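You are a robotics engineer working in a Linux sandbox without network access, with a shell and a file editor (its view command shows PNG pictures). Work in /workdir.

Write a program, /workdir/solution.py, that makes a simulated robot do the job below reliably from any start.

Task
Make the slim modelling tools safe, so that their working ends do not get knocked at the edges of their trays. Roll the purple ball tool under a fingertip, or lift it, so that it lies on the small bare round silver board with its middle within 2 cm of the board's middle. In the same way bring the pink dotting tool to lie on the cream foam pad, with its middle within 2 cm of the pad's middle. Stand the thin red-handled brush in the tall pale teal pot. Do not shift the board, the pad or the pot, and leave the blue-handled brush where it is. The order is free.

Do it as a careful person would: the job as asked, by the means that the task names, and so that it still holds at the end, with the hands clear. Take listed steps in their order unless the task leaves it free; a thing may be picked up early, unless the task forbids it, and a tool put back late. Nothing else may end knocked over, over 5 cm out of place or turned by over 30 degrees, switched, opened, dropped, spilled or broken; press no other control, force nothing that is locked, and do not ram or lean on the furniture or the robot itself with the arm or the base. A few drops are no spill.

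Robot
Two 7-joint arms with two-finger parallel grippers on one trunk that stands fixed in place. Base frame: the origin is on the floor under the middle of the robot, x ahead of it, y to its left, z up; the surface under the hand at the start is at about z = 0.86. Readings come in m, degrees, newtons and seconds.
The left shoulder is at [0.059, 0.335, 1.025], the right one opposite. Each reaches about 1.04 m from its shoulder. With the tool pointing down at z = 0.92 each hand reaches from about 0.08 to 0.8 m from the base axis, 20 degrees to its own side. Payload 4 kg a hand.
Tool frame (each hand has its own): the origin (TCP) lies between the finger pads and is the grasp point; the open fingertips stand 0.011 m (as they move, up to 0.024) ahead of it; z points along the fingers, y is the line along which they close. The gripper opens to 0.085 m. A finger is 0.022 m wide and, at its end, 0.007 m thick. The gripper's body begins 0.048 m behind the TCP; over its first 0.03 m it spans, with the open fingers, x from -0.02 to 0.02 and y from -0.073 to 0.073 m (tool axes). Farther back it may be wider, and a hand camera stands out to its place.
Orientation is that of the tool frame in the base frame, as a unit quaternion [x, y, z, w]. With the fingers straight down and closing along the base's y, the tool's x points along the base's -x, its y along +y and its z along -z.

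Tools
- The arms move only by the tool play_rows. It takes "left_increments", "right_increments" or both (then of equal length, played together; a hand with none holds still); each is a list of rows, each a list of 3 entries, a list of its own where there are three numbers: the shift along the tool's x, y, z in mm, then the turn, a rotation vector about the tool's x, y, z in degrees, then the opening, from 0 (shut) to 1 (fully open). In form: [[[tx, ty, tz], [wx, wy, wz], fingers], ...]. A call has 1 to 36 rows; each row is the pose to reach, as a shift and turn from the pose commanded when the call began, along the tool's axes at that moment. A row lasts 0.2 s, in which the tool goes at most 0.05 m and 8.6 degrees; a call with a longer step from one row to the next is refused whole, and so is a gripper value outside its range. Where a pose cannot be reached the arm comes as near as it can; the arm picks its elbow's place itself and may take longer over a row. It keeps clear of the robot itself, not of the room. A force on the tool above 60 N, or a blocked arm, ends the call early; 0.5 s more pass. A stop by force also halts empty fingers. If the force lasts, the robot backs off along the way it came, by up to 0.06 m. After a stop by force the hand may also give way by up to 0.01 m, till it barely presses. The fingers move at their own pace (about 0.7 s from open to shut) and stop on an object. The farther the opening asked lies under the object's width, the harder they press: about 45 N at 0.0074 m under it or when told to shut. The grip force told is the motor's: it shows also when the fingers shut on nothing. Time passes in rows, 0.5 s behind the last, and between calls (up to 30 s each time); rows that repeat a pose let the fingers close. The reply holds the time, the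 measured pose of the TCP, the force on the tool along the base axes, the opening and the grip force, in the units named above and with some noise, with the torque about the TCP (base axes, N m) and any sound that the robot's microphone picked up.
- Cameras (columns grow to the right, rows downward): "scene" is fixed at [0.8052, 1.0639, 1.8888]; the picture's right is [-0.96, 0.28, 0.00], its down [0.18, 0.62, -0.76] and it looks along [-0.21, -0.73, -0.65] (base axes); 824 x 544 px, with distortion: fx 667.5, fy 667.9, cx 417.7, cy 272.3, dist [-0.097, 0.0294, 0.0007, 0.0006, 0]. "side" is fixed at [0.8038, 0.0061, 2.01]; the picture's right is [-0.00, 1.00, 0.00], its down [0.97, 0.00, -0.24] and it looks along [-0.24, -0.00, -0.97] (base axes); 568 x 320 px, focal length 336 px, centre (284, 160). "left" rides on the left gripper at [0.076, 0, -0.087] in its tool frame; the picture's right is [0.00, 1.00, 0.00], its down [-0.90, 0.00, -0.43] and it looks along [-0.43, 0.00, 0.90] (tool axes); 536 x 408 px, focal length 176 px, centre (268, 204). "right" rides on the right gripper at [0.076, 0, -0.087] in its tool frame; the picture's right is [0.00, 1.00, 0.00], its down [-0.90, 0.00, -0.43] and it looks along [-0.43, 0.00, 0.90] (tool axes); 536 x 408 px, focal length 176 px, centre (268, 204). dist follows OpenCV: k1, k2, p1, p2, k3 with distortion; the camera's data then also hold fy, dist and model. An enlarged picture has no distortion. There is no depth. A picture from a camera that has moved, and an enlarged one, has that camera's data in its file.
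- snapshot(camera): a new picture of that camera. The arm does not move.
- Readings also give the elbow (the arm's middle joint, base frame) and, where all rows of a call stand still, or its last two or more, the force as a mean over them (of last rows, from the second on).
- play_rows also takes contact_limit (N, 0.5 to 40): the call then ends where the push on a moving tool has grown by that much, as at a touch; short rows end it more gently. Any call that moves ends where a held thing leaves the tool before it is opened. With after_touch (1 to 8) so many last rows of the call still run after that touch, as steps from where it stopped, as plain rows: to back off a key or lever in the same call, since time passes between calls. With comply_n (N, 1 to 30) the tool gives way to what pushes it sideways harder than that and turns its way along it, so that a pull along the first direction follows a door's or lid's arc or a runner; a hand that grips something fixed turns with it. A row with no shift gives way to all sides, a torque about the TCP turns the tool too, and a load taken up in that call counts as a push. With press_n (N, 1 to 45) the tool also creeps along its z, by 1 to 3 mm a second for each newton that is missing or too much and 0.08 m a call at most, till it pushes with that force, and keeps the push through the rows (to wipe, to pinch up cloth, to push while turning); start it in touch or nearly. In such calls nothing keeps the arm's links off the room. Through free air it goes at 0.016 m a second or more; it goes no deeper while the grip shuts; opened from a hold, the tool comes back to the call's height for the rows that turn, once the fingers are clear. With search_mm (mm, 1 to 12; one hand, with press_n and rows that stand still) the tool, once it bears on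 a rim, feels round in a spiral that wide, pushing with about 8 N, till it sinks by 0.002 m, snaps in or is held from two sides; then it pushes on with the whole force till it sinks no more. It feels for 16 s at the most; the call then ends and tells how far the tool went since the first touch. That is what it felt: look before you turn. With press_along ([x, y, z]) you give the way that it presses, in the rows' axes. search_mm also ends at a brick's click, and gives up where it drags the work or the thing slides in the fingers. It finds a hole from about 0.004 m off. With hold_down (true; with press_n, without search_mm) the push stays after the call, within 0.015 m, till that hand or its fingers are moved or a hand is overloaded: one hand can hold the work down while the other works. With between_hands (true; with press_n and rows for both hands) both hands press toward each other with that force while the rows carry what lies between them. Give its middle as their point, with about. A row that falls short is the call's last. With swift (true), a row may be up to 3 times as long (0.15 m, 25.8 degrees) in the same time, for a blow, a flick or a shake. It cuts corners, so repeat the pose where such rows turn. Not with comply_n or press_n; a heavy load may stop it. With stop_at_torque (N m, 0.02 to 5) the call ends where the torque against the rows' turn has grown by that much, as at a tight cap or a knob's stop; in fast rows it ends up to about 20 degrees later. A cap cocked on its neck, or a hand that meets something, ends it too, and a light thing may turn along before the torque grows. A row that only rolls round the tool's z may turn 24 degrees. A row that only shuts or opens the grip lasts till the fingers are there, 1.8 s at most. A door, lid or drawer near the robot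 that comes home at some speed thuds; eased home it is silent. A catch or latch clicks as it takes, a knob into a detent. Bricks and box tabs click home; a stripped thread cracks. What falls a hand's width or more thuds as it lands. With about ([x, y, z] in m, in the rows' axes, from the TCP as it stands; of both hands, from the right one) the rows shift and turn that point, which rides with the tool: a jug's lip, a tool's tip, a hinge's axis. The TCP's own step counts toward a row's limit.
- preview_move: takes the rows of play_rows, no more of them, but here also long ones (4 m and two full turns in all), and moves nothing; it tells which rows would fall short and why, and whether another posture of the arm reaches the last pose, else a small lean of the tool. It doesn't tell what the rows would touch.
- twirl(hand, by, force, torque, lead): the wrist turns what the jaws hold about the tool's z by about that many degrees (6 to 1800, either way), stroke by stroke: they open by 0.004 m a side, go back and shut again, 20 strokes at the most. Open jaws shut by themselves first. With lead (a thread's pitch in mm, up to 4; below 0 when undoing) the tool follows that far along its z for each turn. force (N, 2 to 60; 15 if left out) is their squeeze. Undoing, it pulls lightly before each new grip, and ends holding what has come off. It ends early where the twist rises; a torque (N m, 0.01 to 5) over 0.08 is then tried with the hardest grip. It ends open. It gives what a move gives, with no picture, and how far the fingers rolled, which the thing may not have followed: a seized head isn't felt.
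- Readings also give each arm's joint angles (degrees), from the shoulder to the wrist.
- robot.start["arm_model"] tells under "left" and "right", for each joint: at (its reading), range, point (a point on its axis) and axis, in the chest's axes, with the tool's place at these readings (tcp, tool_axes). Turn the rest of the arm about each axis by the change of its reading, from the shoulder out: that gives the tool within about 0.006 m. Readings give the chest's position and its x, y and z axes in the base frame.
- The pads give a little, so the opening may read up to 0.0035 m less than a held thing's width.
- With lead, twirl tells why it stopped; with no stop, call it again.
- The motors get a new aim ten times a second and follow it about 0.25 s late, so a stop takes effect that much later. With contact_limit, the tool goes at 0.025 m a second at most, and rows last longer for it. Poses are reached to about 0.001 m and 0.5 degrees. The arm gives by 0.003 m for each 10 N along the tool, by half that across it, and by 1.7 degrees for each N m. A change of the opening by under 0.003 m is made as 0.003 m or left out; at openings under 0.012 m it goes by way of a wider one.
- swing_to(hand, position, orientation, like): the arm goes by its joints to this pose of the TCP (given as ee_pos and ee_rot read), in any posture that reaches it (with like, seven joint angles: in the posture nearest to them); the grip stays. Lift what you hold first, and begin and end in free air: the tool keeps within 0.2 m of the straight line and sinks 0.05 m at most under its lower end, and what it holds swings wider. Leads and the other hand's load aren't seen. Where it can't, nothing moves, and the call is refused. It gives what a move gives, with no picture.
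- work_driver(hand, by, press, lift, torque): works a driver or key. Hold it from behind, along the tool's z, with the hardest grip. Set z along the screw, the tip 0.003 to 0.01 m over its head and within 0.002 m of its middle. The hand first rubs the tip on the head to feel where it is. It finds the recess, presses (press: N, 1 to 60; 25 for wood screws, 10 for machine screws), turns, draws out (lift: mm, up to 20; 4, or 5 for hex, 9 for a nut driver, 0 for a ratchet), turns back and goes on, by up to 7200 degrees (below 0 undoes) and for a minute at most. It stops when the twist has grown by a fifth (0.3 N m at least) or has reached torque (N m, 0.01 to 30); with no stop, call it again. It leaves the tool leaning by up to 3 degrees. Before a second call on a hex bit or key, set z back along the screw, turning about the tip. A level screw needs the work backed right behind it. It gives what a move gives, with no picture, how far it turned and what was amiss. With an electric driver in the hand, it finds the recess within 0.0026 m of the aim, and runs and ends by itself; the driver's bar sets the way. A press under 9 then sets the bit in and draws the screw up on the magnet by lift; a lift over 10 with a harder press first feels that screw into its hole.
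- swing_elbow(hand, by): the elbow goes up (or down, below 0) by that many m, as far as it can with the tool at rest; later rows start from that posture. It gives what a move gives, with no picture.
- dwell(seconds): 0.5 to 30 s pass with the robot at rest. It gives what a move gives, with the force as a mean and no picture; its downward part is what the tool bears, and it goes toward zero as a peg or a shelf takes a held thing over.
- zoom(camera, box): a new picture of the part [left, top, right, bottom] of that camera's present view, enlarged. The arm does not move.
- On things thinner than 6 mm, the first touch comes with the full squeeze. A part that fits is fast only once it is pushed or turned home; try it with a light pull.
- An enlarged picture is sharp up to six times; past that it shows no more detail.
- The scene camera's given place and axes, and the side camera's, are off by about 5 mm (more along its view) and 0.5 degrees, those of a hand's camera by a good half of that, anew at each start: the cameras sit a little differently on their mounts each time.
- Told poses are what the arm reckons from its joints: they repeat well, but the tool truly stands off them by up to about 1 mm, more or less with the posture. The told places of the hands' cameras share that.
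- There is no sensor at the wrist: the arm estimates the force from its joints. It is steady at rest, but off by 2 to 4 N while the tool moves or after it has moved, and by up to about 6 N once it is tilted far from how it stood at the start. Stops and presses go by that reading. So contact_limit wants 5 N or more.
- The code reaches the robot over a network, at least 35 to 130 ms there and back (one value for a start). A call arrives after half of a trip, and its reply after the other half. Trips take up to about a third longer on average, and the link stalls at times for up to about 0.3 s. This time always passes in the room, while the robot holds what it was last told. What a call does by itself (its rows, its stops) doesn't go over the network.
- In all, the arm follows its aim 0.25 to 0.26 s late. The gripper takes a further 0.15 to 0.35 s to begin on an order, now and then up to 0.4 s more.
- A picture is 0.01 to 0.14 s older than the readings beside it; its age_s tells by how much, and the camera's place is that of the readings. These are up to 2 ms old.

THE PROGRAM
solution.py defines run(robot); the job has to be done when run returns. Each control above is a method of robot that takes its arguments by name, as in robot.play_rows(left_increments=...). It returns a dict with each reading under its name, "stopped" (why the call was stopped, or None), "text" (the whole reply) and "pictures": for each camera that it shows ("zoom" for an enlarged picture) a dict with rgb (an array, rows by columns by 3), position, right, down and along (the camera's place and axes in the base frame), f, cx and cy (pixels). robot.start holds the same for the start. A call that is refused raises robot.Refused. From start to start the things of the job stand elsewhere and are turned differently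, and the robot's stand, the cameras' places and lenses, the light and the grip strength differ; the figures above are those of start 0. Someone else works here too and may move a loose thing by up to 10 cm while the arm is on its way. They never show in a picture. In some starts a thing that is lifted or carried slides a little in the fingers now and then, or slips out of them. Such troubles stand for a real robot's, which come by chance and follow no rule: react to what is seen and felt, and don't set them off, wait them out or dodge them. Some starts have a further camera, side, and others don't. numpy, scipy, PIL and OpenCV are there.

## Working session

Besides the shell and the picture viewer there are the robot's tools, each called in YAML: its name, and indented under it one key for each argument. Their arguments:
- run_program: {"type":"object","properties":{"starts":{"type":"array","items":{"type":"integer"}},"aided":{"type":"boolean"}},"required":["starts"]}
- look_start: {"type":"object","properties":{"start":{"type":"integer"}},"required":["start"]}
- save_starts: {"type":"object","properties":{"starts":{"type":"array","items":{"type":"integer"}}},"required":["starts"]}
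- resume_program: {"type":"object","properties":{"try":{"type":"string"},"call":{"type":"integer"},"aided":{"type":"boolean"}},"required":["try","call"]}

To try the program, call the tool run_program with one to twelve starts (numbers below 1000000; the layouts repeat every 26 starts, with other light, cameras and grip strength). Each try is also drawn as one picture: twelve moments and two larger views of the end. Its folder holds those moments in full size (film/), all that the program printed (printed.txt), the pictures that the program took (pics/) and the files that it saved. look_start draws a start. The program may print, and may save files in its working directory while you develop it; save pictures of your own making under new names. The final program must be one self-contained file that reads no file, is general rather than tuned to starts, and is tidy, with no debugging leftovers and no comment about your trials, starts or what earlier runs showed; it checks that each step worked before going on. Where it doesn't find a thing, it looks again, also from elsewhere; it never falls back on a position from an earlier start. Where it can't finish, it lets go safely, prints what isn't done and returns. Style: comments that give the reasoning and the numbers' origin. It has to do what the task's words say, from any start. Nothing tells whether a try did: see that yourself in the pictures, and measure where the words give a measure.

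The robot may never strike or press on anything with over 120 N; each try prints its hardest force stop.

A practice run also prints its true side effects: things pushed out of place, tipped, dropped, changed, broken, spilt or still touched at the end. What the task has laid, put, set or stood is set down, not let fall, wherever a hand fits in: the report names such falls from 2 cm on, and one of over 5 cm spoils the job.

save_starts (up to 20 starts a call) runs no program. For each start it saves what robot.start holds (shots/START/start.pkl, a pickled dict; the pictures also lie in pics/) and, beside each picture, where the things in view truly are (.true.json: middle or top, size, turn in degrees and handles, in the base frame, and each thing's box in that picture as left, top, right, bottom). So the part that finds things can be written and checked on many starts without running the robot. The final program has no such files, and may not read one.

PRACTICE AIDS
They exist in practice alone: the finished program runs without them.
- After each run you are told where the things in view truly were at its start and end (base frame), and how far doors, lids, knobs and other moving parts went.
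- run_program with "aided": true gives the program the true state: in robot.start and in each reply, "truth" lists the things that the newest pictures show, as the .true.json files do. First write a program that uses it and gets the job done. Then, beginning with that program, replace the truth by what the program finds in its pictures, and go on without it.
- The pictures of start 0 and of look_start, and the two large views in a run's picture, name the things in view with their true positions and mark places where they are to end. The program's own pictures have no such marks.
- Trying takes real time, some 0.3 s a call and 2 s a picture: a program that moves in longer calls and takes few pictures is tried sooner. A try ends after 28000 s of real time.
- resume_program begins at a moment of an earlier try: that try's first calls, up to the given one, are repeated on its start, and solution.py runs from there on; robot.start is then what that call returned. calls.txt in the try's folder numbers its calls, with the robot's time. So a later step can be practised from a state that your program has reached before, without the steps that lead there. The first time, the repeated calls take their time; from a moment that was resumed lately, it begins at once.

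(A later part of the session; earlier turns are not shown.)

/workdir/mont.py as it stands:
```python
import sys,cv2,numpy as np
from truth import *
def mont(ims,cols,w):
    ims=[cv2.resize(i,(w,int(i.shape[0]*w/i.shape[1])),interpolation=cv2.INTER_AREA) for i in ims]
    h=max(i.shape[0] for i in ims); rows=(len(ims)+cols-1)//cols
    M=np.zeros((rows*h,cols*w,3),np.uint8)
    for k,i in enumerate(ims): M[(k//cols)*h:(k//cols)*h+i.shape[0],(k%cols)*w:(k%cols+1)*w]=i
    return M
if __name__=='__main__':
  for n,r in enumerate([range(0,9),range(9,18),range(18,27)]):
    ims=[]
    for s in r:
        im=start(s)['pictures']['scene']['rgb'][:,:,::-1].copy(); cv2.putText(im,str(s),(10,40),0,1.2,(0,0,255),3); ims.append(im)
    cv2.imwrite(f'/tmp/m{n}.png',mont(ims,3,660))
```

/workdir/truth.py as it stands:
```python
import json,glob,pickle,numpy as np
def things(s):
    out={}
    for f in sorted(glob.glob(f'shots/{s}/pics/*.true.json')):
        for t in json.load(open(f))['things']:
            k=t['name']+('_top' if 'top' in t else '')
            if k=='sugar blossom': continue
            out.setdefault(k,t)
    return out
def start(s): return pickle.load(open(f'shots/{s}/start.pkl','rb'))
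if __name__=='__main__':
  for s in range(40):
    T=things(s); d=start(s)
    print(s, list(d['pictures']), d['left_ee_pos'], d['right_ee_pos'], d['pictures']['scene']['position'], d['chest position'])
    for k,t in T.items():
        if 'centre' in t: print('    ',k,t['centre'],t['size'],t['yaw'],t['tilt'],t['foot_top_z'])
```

View /tmp/m0.png

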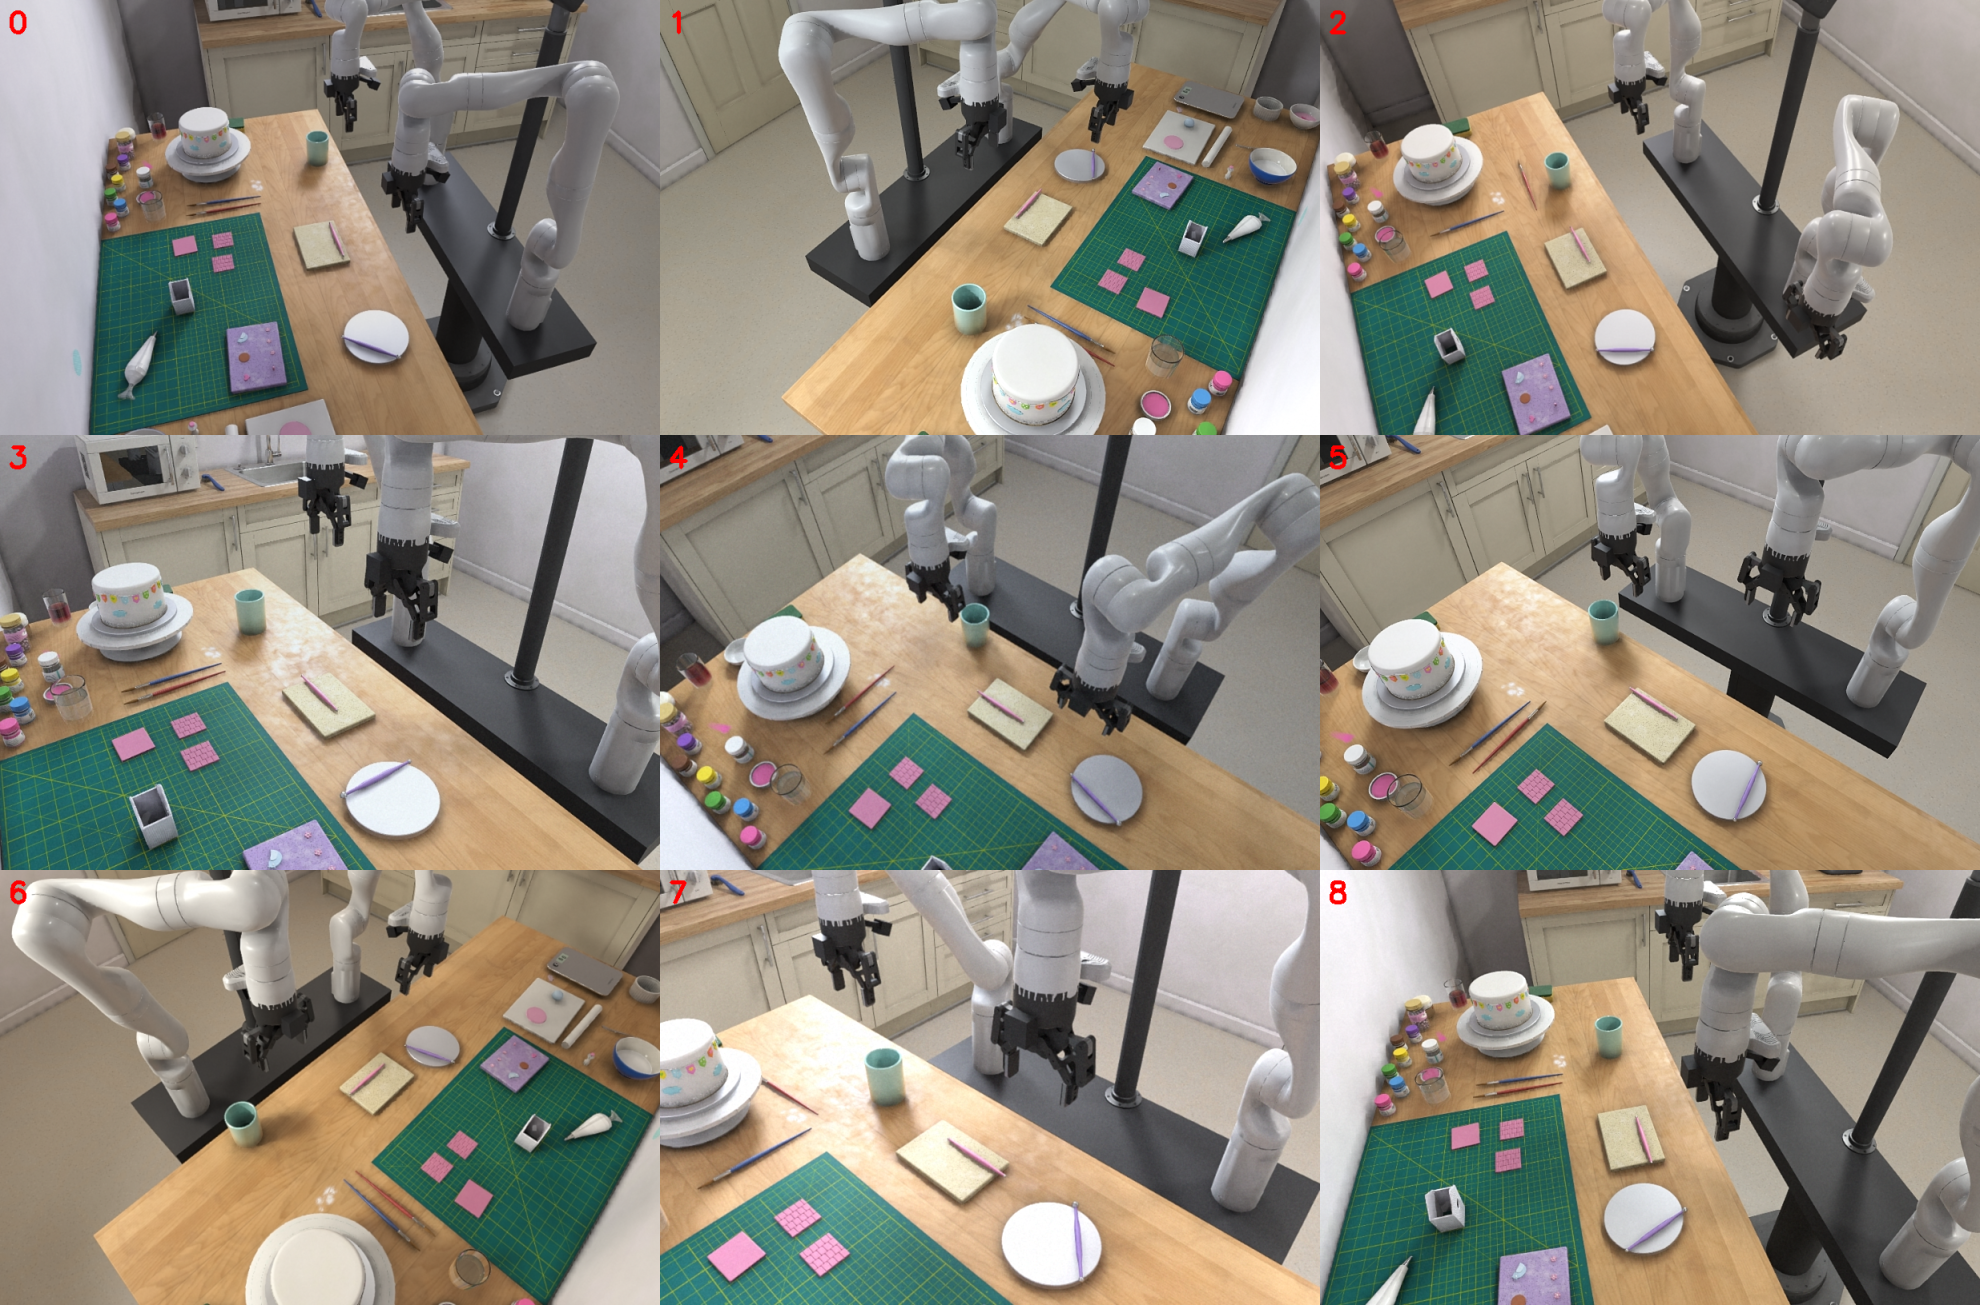

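View /tmp/m1.png

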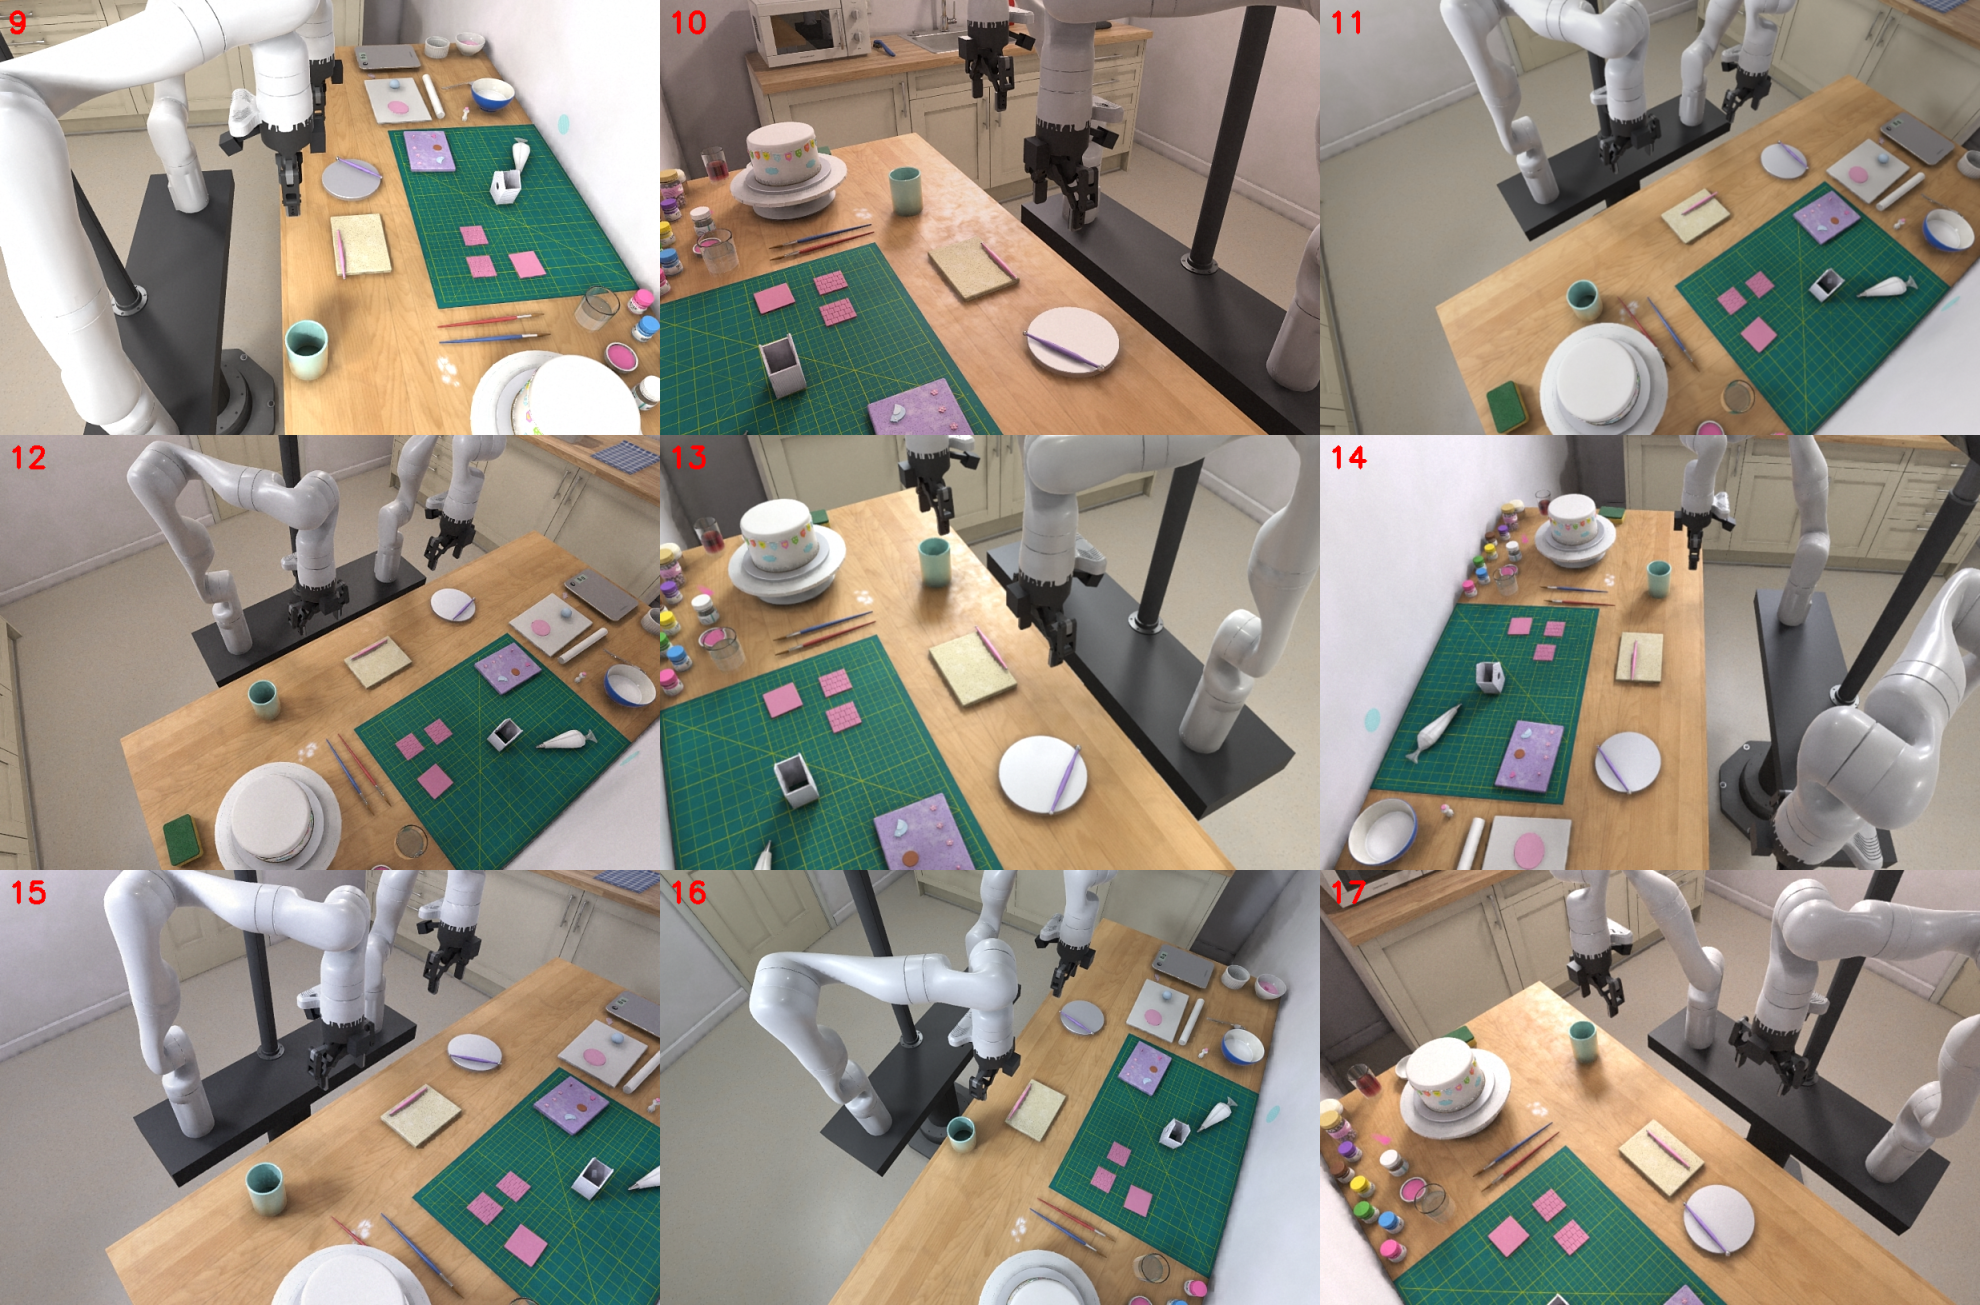

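View /tmp/m2.png

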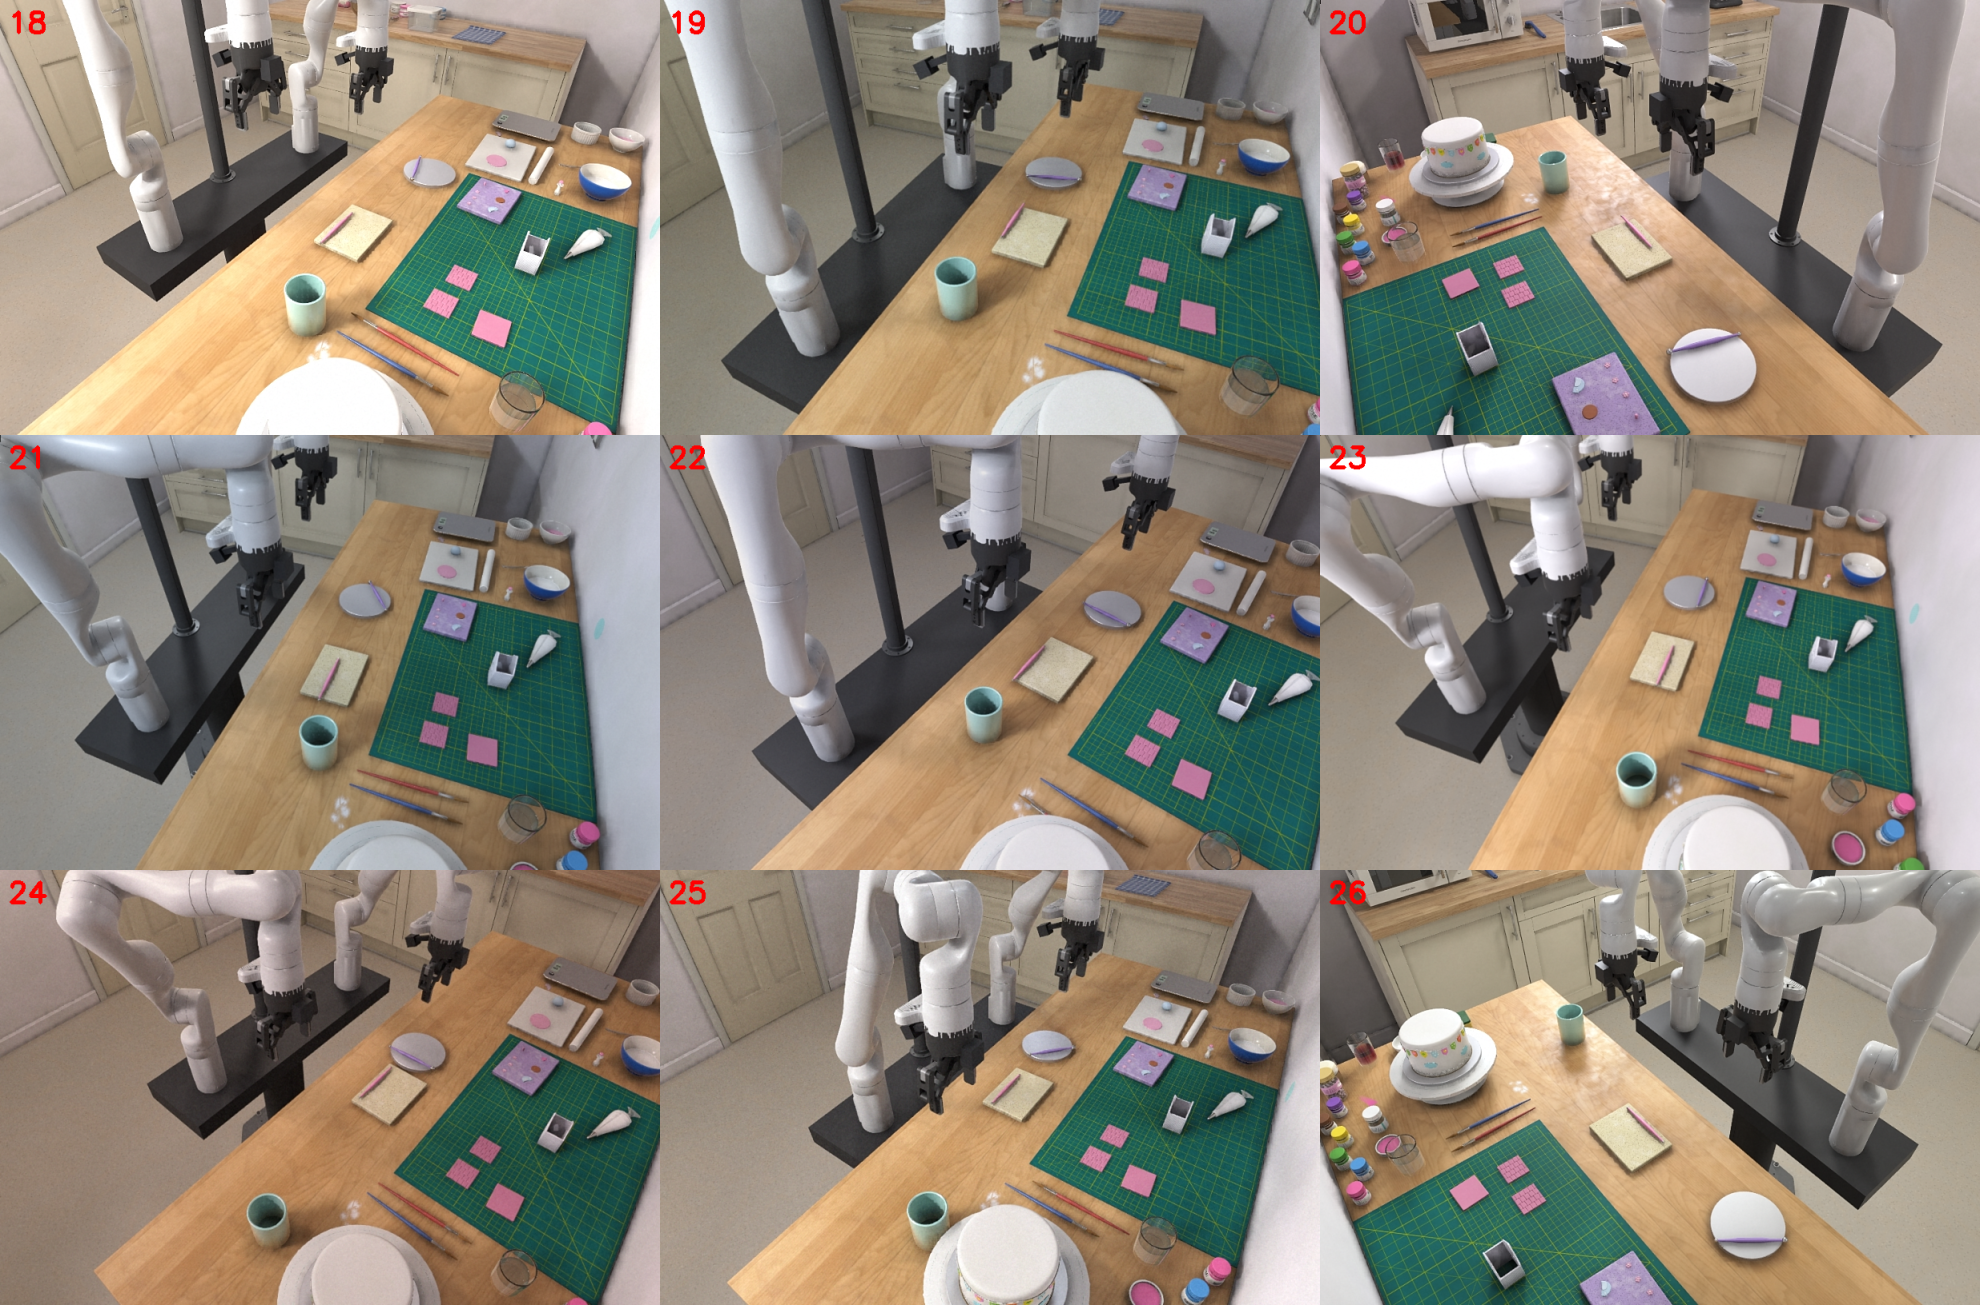

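```bash
cd /workdir; cat > m2.py <<'E'
from mont import *
for n,r in enumerate([range(0,12),range(12,26)]):
    ims=[]
    for s in r:
        im=start(s)['pictures']['side']['rgb'][:,:,::-1].copy(); cv2.putText(im,str(s),(10,30),0,1,(0,0,255),2); ims.append(im)
    cv2.imwrite(f'/tmp/s{n}.png',mont(ims,3,640))
E
python3 m2.py; python3 -c "
from truth import *
for s in range(40):
    d=start(s)
    print(s,[(c,p['rgb'].shape[:2],p['f'],p['cx'],p['cy'],p.get('model')) for c,p in d['pictures'].items()], d['pictures']['side']['position'])
"
```

```text
0 [('scene', (544, 824), 667.5, 417.7, 272.3, 'radial'), ('right', (408, 536), 176.0, 268.0, 204.0, None), ('left', (408, 536), 176.0, 268.0, 204.0, None), ('side', (320, 568), 335.7, 284.0, 160.0, None)] [0.8038 0.0061 2.01  ]
1 [('scene', (544, 824), 640.4, 417.7, 272.3, 'radial'), ('right', (408, 536), 176.0, 268.0, 204.0, None), ('left', (408, 536), 176.0, 268.0, 204.0, None), ('side', (320, 568), 302.6, 284.0, 160.0, None)] [ 0.4791 -0.4096  1.8796]
2 [('scene', (544, 824), 667.5, 417.7, 272.3, 'radial'), ('right', (408, 536), 176.0, 268.0, 204.0, None), ('left', (408, 536), 176.0, 268.0, 204.0, None), ('side', (320, 568), 371.6, 284.0, 160.0, None)] [0.3219 0.1816 2.0136]
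3 [('scene', (544, 824), 603.2, 417.7, 272.3, 'radial'), ('right', (408, 536), 176.0, 268.0, 204.0, None), ('left', (408, 536), 176.0, 268.0, 204.0, None), ('side', (320, 568), 289.6, 284.0, 160.0, None)] [ 0.656  -0.4184  1.8528]
4 [('scene', (544, 824), 563.3, 417.7, 272.3, 'radial'), ('right', (408, 536), 176.0, 268.0, 204.0, None), ('left', (408, 536), 176.0, 268.0, 204.0, None), ('side', (320, 568), 439.6, 284.0, 160.0, None)] [0.228  0.3917 2.2879]
5 [('scene', (544, 824), 570.1, 417.7, 272.3, 'radial'), ('right', (408, 536), 176.0, 268.0, 204.0, None), ('left', (408, 536), 176.0, 268.0, 204.0, None), ('side', (320, 568), 313.2, 284.0, 160.0, None)] [ 0.695  -0.1967  1.903 ]
6 [('scene', (544, 824), 508.7, 417.7, 272.3, 'radial'), ('right', (408, 536), 176.0, 268.0, 204.0, None), ('left', (408, 536), 176.0, 268.0, 204.0, None), ('side', (320, 568), 396.0, 284.0, 160.0, None)] [0.7779 0.0893 1.897 ]
7 [('scene', (544, 824), 663.7, 417.7, 272.3, 'radial'), ('right', (408, 536), 176.0, 268.0, 204.0, None), ('left', (408, 536), 176.0, 268.0, 204.0, None), ('side', (320, 568), 439.6, 284.0, 160.0, None)] [0.6062 0.0827 2.284 ]
8 [('scene', (544, 824), 537.8, 417.7, 272.3, 'radial'), ('right', (408, 536), 176.0, 268.0, 204.0, None), ('left', (408, 536), 176.0, 268.0, 204.0, None), ('side', (320, 568), 374.9, 284.0, 160.0, None)] [ 0.6754 -0.3129  2.2329]
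9 [('scene', (544, 824), 572.4, 417.7, 272.3, 'radial'), ('right', (408, 536), 176.0, 268.0, 204.0, None), ('left', (408, 536), 176.0, 268.0, 204.0, None), ('side', (320, 568), 298.4, 284.0, 160.0, None)] [ 0.7279 -0.0957  1.9231]
10 [('scene', (544, 824), 633.2, 417.7, 272.3, 'radial'), ('right', (408, 536), 176.0, 268.0, 204.0, None), ('left', (408, 536), 176.0, 268.0, 204.0, None), ('side', (320, 568), 362.1, 284.0, 160.0, None)] [ 0.7696 -0.0842  1.8898]
11 [('scene', (544, 824), 453.3, 417.7, 272.3, 'radial'), ('right', (408, 536), 176.0, 268.0, 204.0, None), ('left', (408, 536), 176.0, 268.0, 204.0, None), ('side', (320, 568), 439.6, 284.0, 160.0, None)] [0.7791 0.2059 2.2735]
12 [('scene', (544, 824), 447.2, 417.7, 272.3, 'radial'), ('right', (408, 536), 176.0, 268.0, 204.0, None), ('left', (408, 536), 176.0, 268.0, 204.0, None), ('side', (320, 568), 439.6, 284.0, 160.0, None)] [0.7868 0.3735 2.2536]
13 [('scene', (544, 824), 667.5, 417.7, 272.3, 'radial'), ('right', (408, 536), 176.0, 268.0, 204.0, None), ('left', (408, 536), 176.0, 268.0, 204.0, None), ('side', (320, 568), 325.0, 284.0, 160.0, None)] [ 0.6805 -0.0329  1.9424]
14 [('scene', (544, 824), 544.5, 417.7, 272.3, 'radial'), ('right', (408, 536), 176.0, 268.0, 204.0, None), ('left', (408, 536), 176.0, 268.0, 204.0, None), ('side', (320, 568), 347.0, 284.0, 160.0, None)] [ 0.5654 -0.1905  1.9626]
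15 [('scene', (544, 824), 549.0, 417.7, 272.3, 'radial'), ('right', (408, 536), 176.0, 268.0, 204.0, None), ('left', (408, 536), 176.0, 268.0, 204.0, None), ('side', (320, 568), 351.9, 284.0, 160.0, None)] [ 0.5722 -0.0898  1.9847]
16 [('scene', (544, 824), 437.0, 417.7, 272.3, 'radial'), ('right', (408, 536), 176.0, 268.0, 204.0, None), ('left', (408, 536), 176.0, 268.0, 204.0, None), ('side', (320, 568), 439.6, 284.0, 160.0, None)] [0.2186 0.3053 2.3147]
17 [('scene', (544, 824), 540.2, 417.7, 272.3, 'radial'), ('right', (408, 536), 176.0, 268.0, 204.0, None), ('left', (408, 536), 176.0, 268.0, 204.0, None), ('side', (320, 568), 439.6, 284.0, 160.0, None)] [ 0.6952 -0.2261  2.2575]
18 [('scene', (544, 824), 503.8, 417.7, 272.3, 'radial'), ('right', (408, 536), 176.0, 268.0, 204.0, None), ('left', (408, 536), 176.0, 268.0, 204.0, None), ('side', (320, 568), 431.6, 284.0, 160.0, None)] [ 0.6604 -0.0137  1.9392]
19 [('scene', (544, 824), 546.1, 417.7, 272.3, 'radial'), ('right', (408, 536), 176.0, 268.0, 204.0, None), ('left', (408, 536), 176.0, 268.0, 204.0, None), ('side', (320, 568), 309.0, 284.0, 160.0, None)] [ 0.4704 -0.1857  1.9074]
20 [('scene', (544, 824), 563.8, 417.7, 272.3, 'radial'), ('right', (408, 536), 176.0, 268.0, 204.0, None), ('left', (408, 536), 176.0, 268.0, 204.0, None), ('side', (320, 568), 309.6, 284.0, 160.0, None)] [ 0.6569 -0.1663  1.8878]
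21 [('scene', (544, 824), 503.8, 417.7, 272.3, 'radial'), ('right', (408, 536), 176.0, 268.0, 204.0, None), ('left', (408, 536), 176.0, 268.0, 204.0, None), ('side', (320, 568), 327.7, 284.0, 160.0, None)] [ 0.8095 -0.1177  1.9008]
22 [('scene', (544, 824), 561.4, 417.7, 272.3, 'radial'), ('right', (408, 536), 176.0, 268.0, 204.0, None), ('left', (408, 536), 176.0, 268.0, 204.0, None), ('side', (320, 568), 407.7, 284.0, 160.0, None)] [ 0.492  -0.0911  2.3087]
23 [('scene', (544, 824), 508.1, 417.7, 272.3, 'radial'), ('right', (408, 536), 176.0, 268.0, 204.0, None), ('left', (408, 536), 176.0, 268.0, 204.0, None), ('side', (320, 568), 342.6, 284.0, 160.0, None)] [ 0.8105 -0.1826  1.917 ]
24 [('scene', (544, 824), 543.1, 417.7, 272.3, 'radial'), ('right', (408, 536), 176.0, 268.0, 204.0, None), ('left', (408, 536), 176.0, 268.0, 204.0, None), ('side', (320, 568), 393.1, 284.0, 160.0, None)] [ 0.498  -0.2315  1.9527]
25 [('scene', (544, 824), 535.8, 417.7, 272.3, 'radial'), ('right', (408, 536), 176.0, 268.0, 204.0, None), ('left', (408, 536), 176.0, 268.0, 204.0, None), ('side', (320, 568), 391.5, 284.0, 160.0, None)] [ 0.5431 -0.6534  2.2565]
26 [('scene', (544, 824), 602.8, 417.7, 272.3, 'radial'), ('right', (408, 536), 176.0, 268.0, 204.0, None), ('left', (408, 536), 176.0, 268.0, 204.0, None), ('side', (320, 568), 241.2, 284.0, 160.0, None)] [ 0.5405 -0.0547  2.0375]
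27 [('scene', (544, 824), 595.5, 417.7, 272.3, 'radial'), ('right', (408, 536), 176.0, 268.0, 204.0, None), ('left', (408, 536), 176.0, 268.0, 204.0, None), ('side', (320, 568), 439.6, 284.0, 160.0, None)] [ 0.8644 -0.0949  2.2284]
28 [('scene', (544, 824), 508.1, 417.7, 272.3, 'radial'), ('right', (408, 536), 176.0, 268.0, 204.0, None), ('left', (408, 536), 176.0, 268.0, 204.0, None), ('side', (320, 568), 439.6, 284.0, 160.0, None)] [0.7506 0.1156 1.8927]
29 [('scene', (544, 824), 515.2, 417.7, 272.3, 'radial'), ('right', (408, 536), 176.0, 268.0, 204.0, None), ('left', (408, 536), 176.0, 268.0, 204.0, None), ('side', (320, 568), 296.0, 284.0, 160.0, None)] [ 0.6171 -0.0654  1.9159]
30 [('scene', (544, 824), 532.5, 417.7, 272.3, 'radial'), ('right', (408, 536), 176.0, 268.0, 204.0, None), ('left', (408, 536), 176.0, 268.0, 204.0, None), ('side', (320, 568), 414.1, 284.0, 160.0, None)] [ 0.5642 -0.0787  2.3149]
31 [('scene', (544, 824), 367.9, 417.7, 272.3, 'radial'), ('right', (408, 536), 176.0, 268.0, 204.0, None), ('left', (408, 536), 176.0, 268.0, 204.0, None), ('side', (320, 568), 362.1, 284.0, 160.0, None)] [0.8422 0.2642 1.958 ]
32 [('scene', (544, 824), 667.5, 417.7, 272.3, 'radial'), ('right', (408, 536), 176.0, 268.0, 204.0, None), ('left', (408, 536), 176.0, 268.0, 204.0, None), ('side', (320, 568), 335.6, 284.0, 160.0, None)] [ 0.5681 -0.1523  1.9451]
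33 [('scene', (544, 824), 667.5, 417.7, 272.3, 'radial'), ('right', (408, 536), 176.0, 268.0, 204.0, None), ('left', (408, 536), 176.0, 268.0, 204.0, None), ('side', (320, 568), 439.6, 284.0, 160.0, None)] [ 0.0103 -0.0984  1.9039]
34 [('scene', (544, 824), 509.7, 417.7, 272.3, 'radial'), ('right', (408, 536), 176.0, 268.0, 204.0, None), ('left', (408, 536), 176.0, 268.0, 204.0, None), ('side', (320, 568), 298.2, 284.0, 160.0, None)] [ 0.6752 -0.1586  1.8993]
35 [('scene', (544, 824), 500.5, 417.7, 272.3, 'radial'), ('right', (408, 536), 176.0, 268.0, 204.0, None), ('left', (408, 536), 176.0, 268.0, 204.0, None), ('side', (320, 568), 342.4, 284.0, 160.0, None)] [0.5003 0.1135 1.9626]
36 [('scene', (544, 824), 561.8, 417.7, 272.3, 'radial'), ('right', (408, 536), 176.0, 268.0, 204.0, None), ('left', (408, 536), 176.0, 268.0, 204.0, None), ('side', (320, 568), 439.6, 284.0, 160.0, None)] [0.7326 0.0951 2.2413]
37 [('scene', (544, 824), 561.8, 417.7, 272.3, 'radial'), ('right', (408, 536), 176.0, 268.0, 204.0, None), ('left', (408, 536), 176.0, 268.0, 204.0, None), ('side', (320, 568), 394.2, 284.0, 160.0, None)] [ 0.6632 -0.03    1.9572]
38 [('scene', (544, 824), 489.5, 417.7, 272.3, 'radial'), ('right', (408, 536), 176.0, 268.0, 204.0, None), ('left', (408, 536), 176.0, 268.0, 204.0, None), ('side', (320, 568), 439.6, 284.0, 160.0, None)] [0.7068 0.0758 2.3208]
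39 [('scene', (544, 824), 542.0, 417.7, 272.3, 'radial'), ('right', (408, 536), 176.0, 268.0, 204.0, None), ('left', (408, 536), 176.0, 268.0, 204.0, None), ('side', (320, 568), 383.8, 284.0, 160.0, None)] [0.7707 0.1187 1.9196]
```

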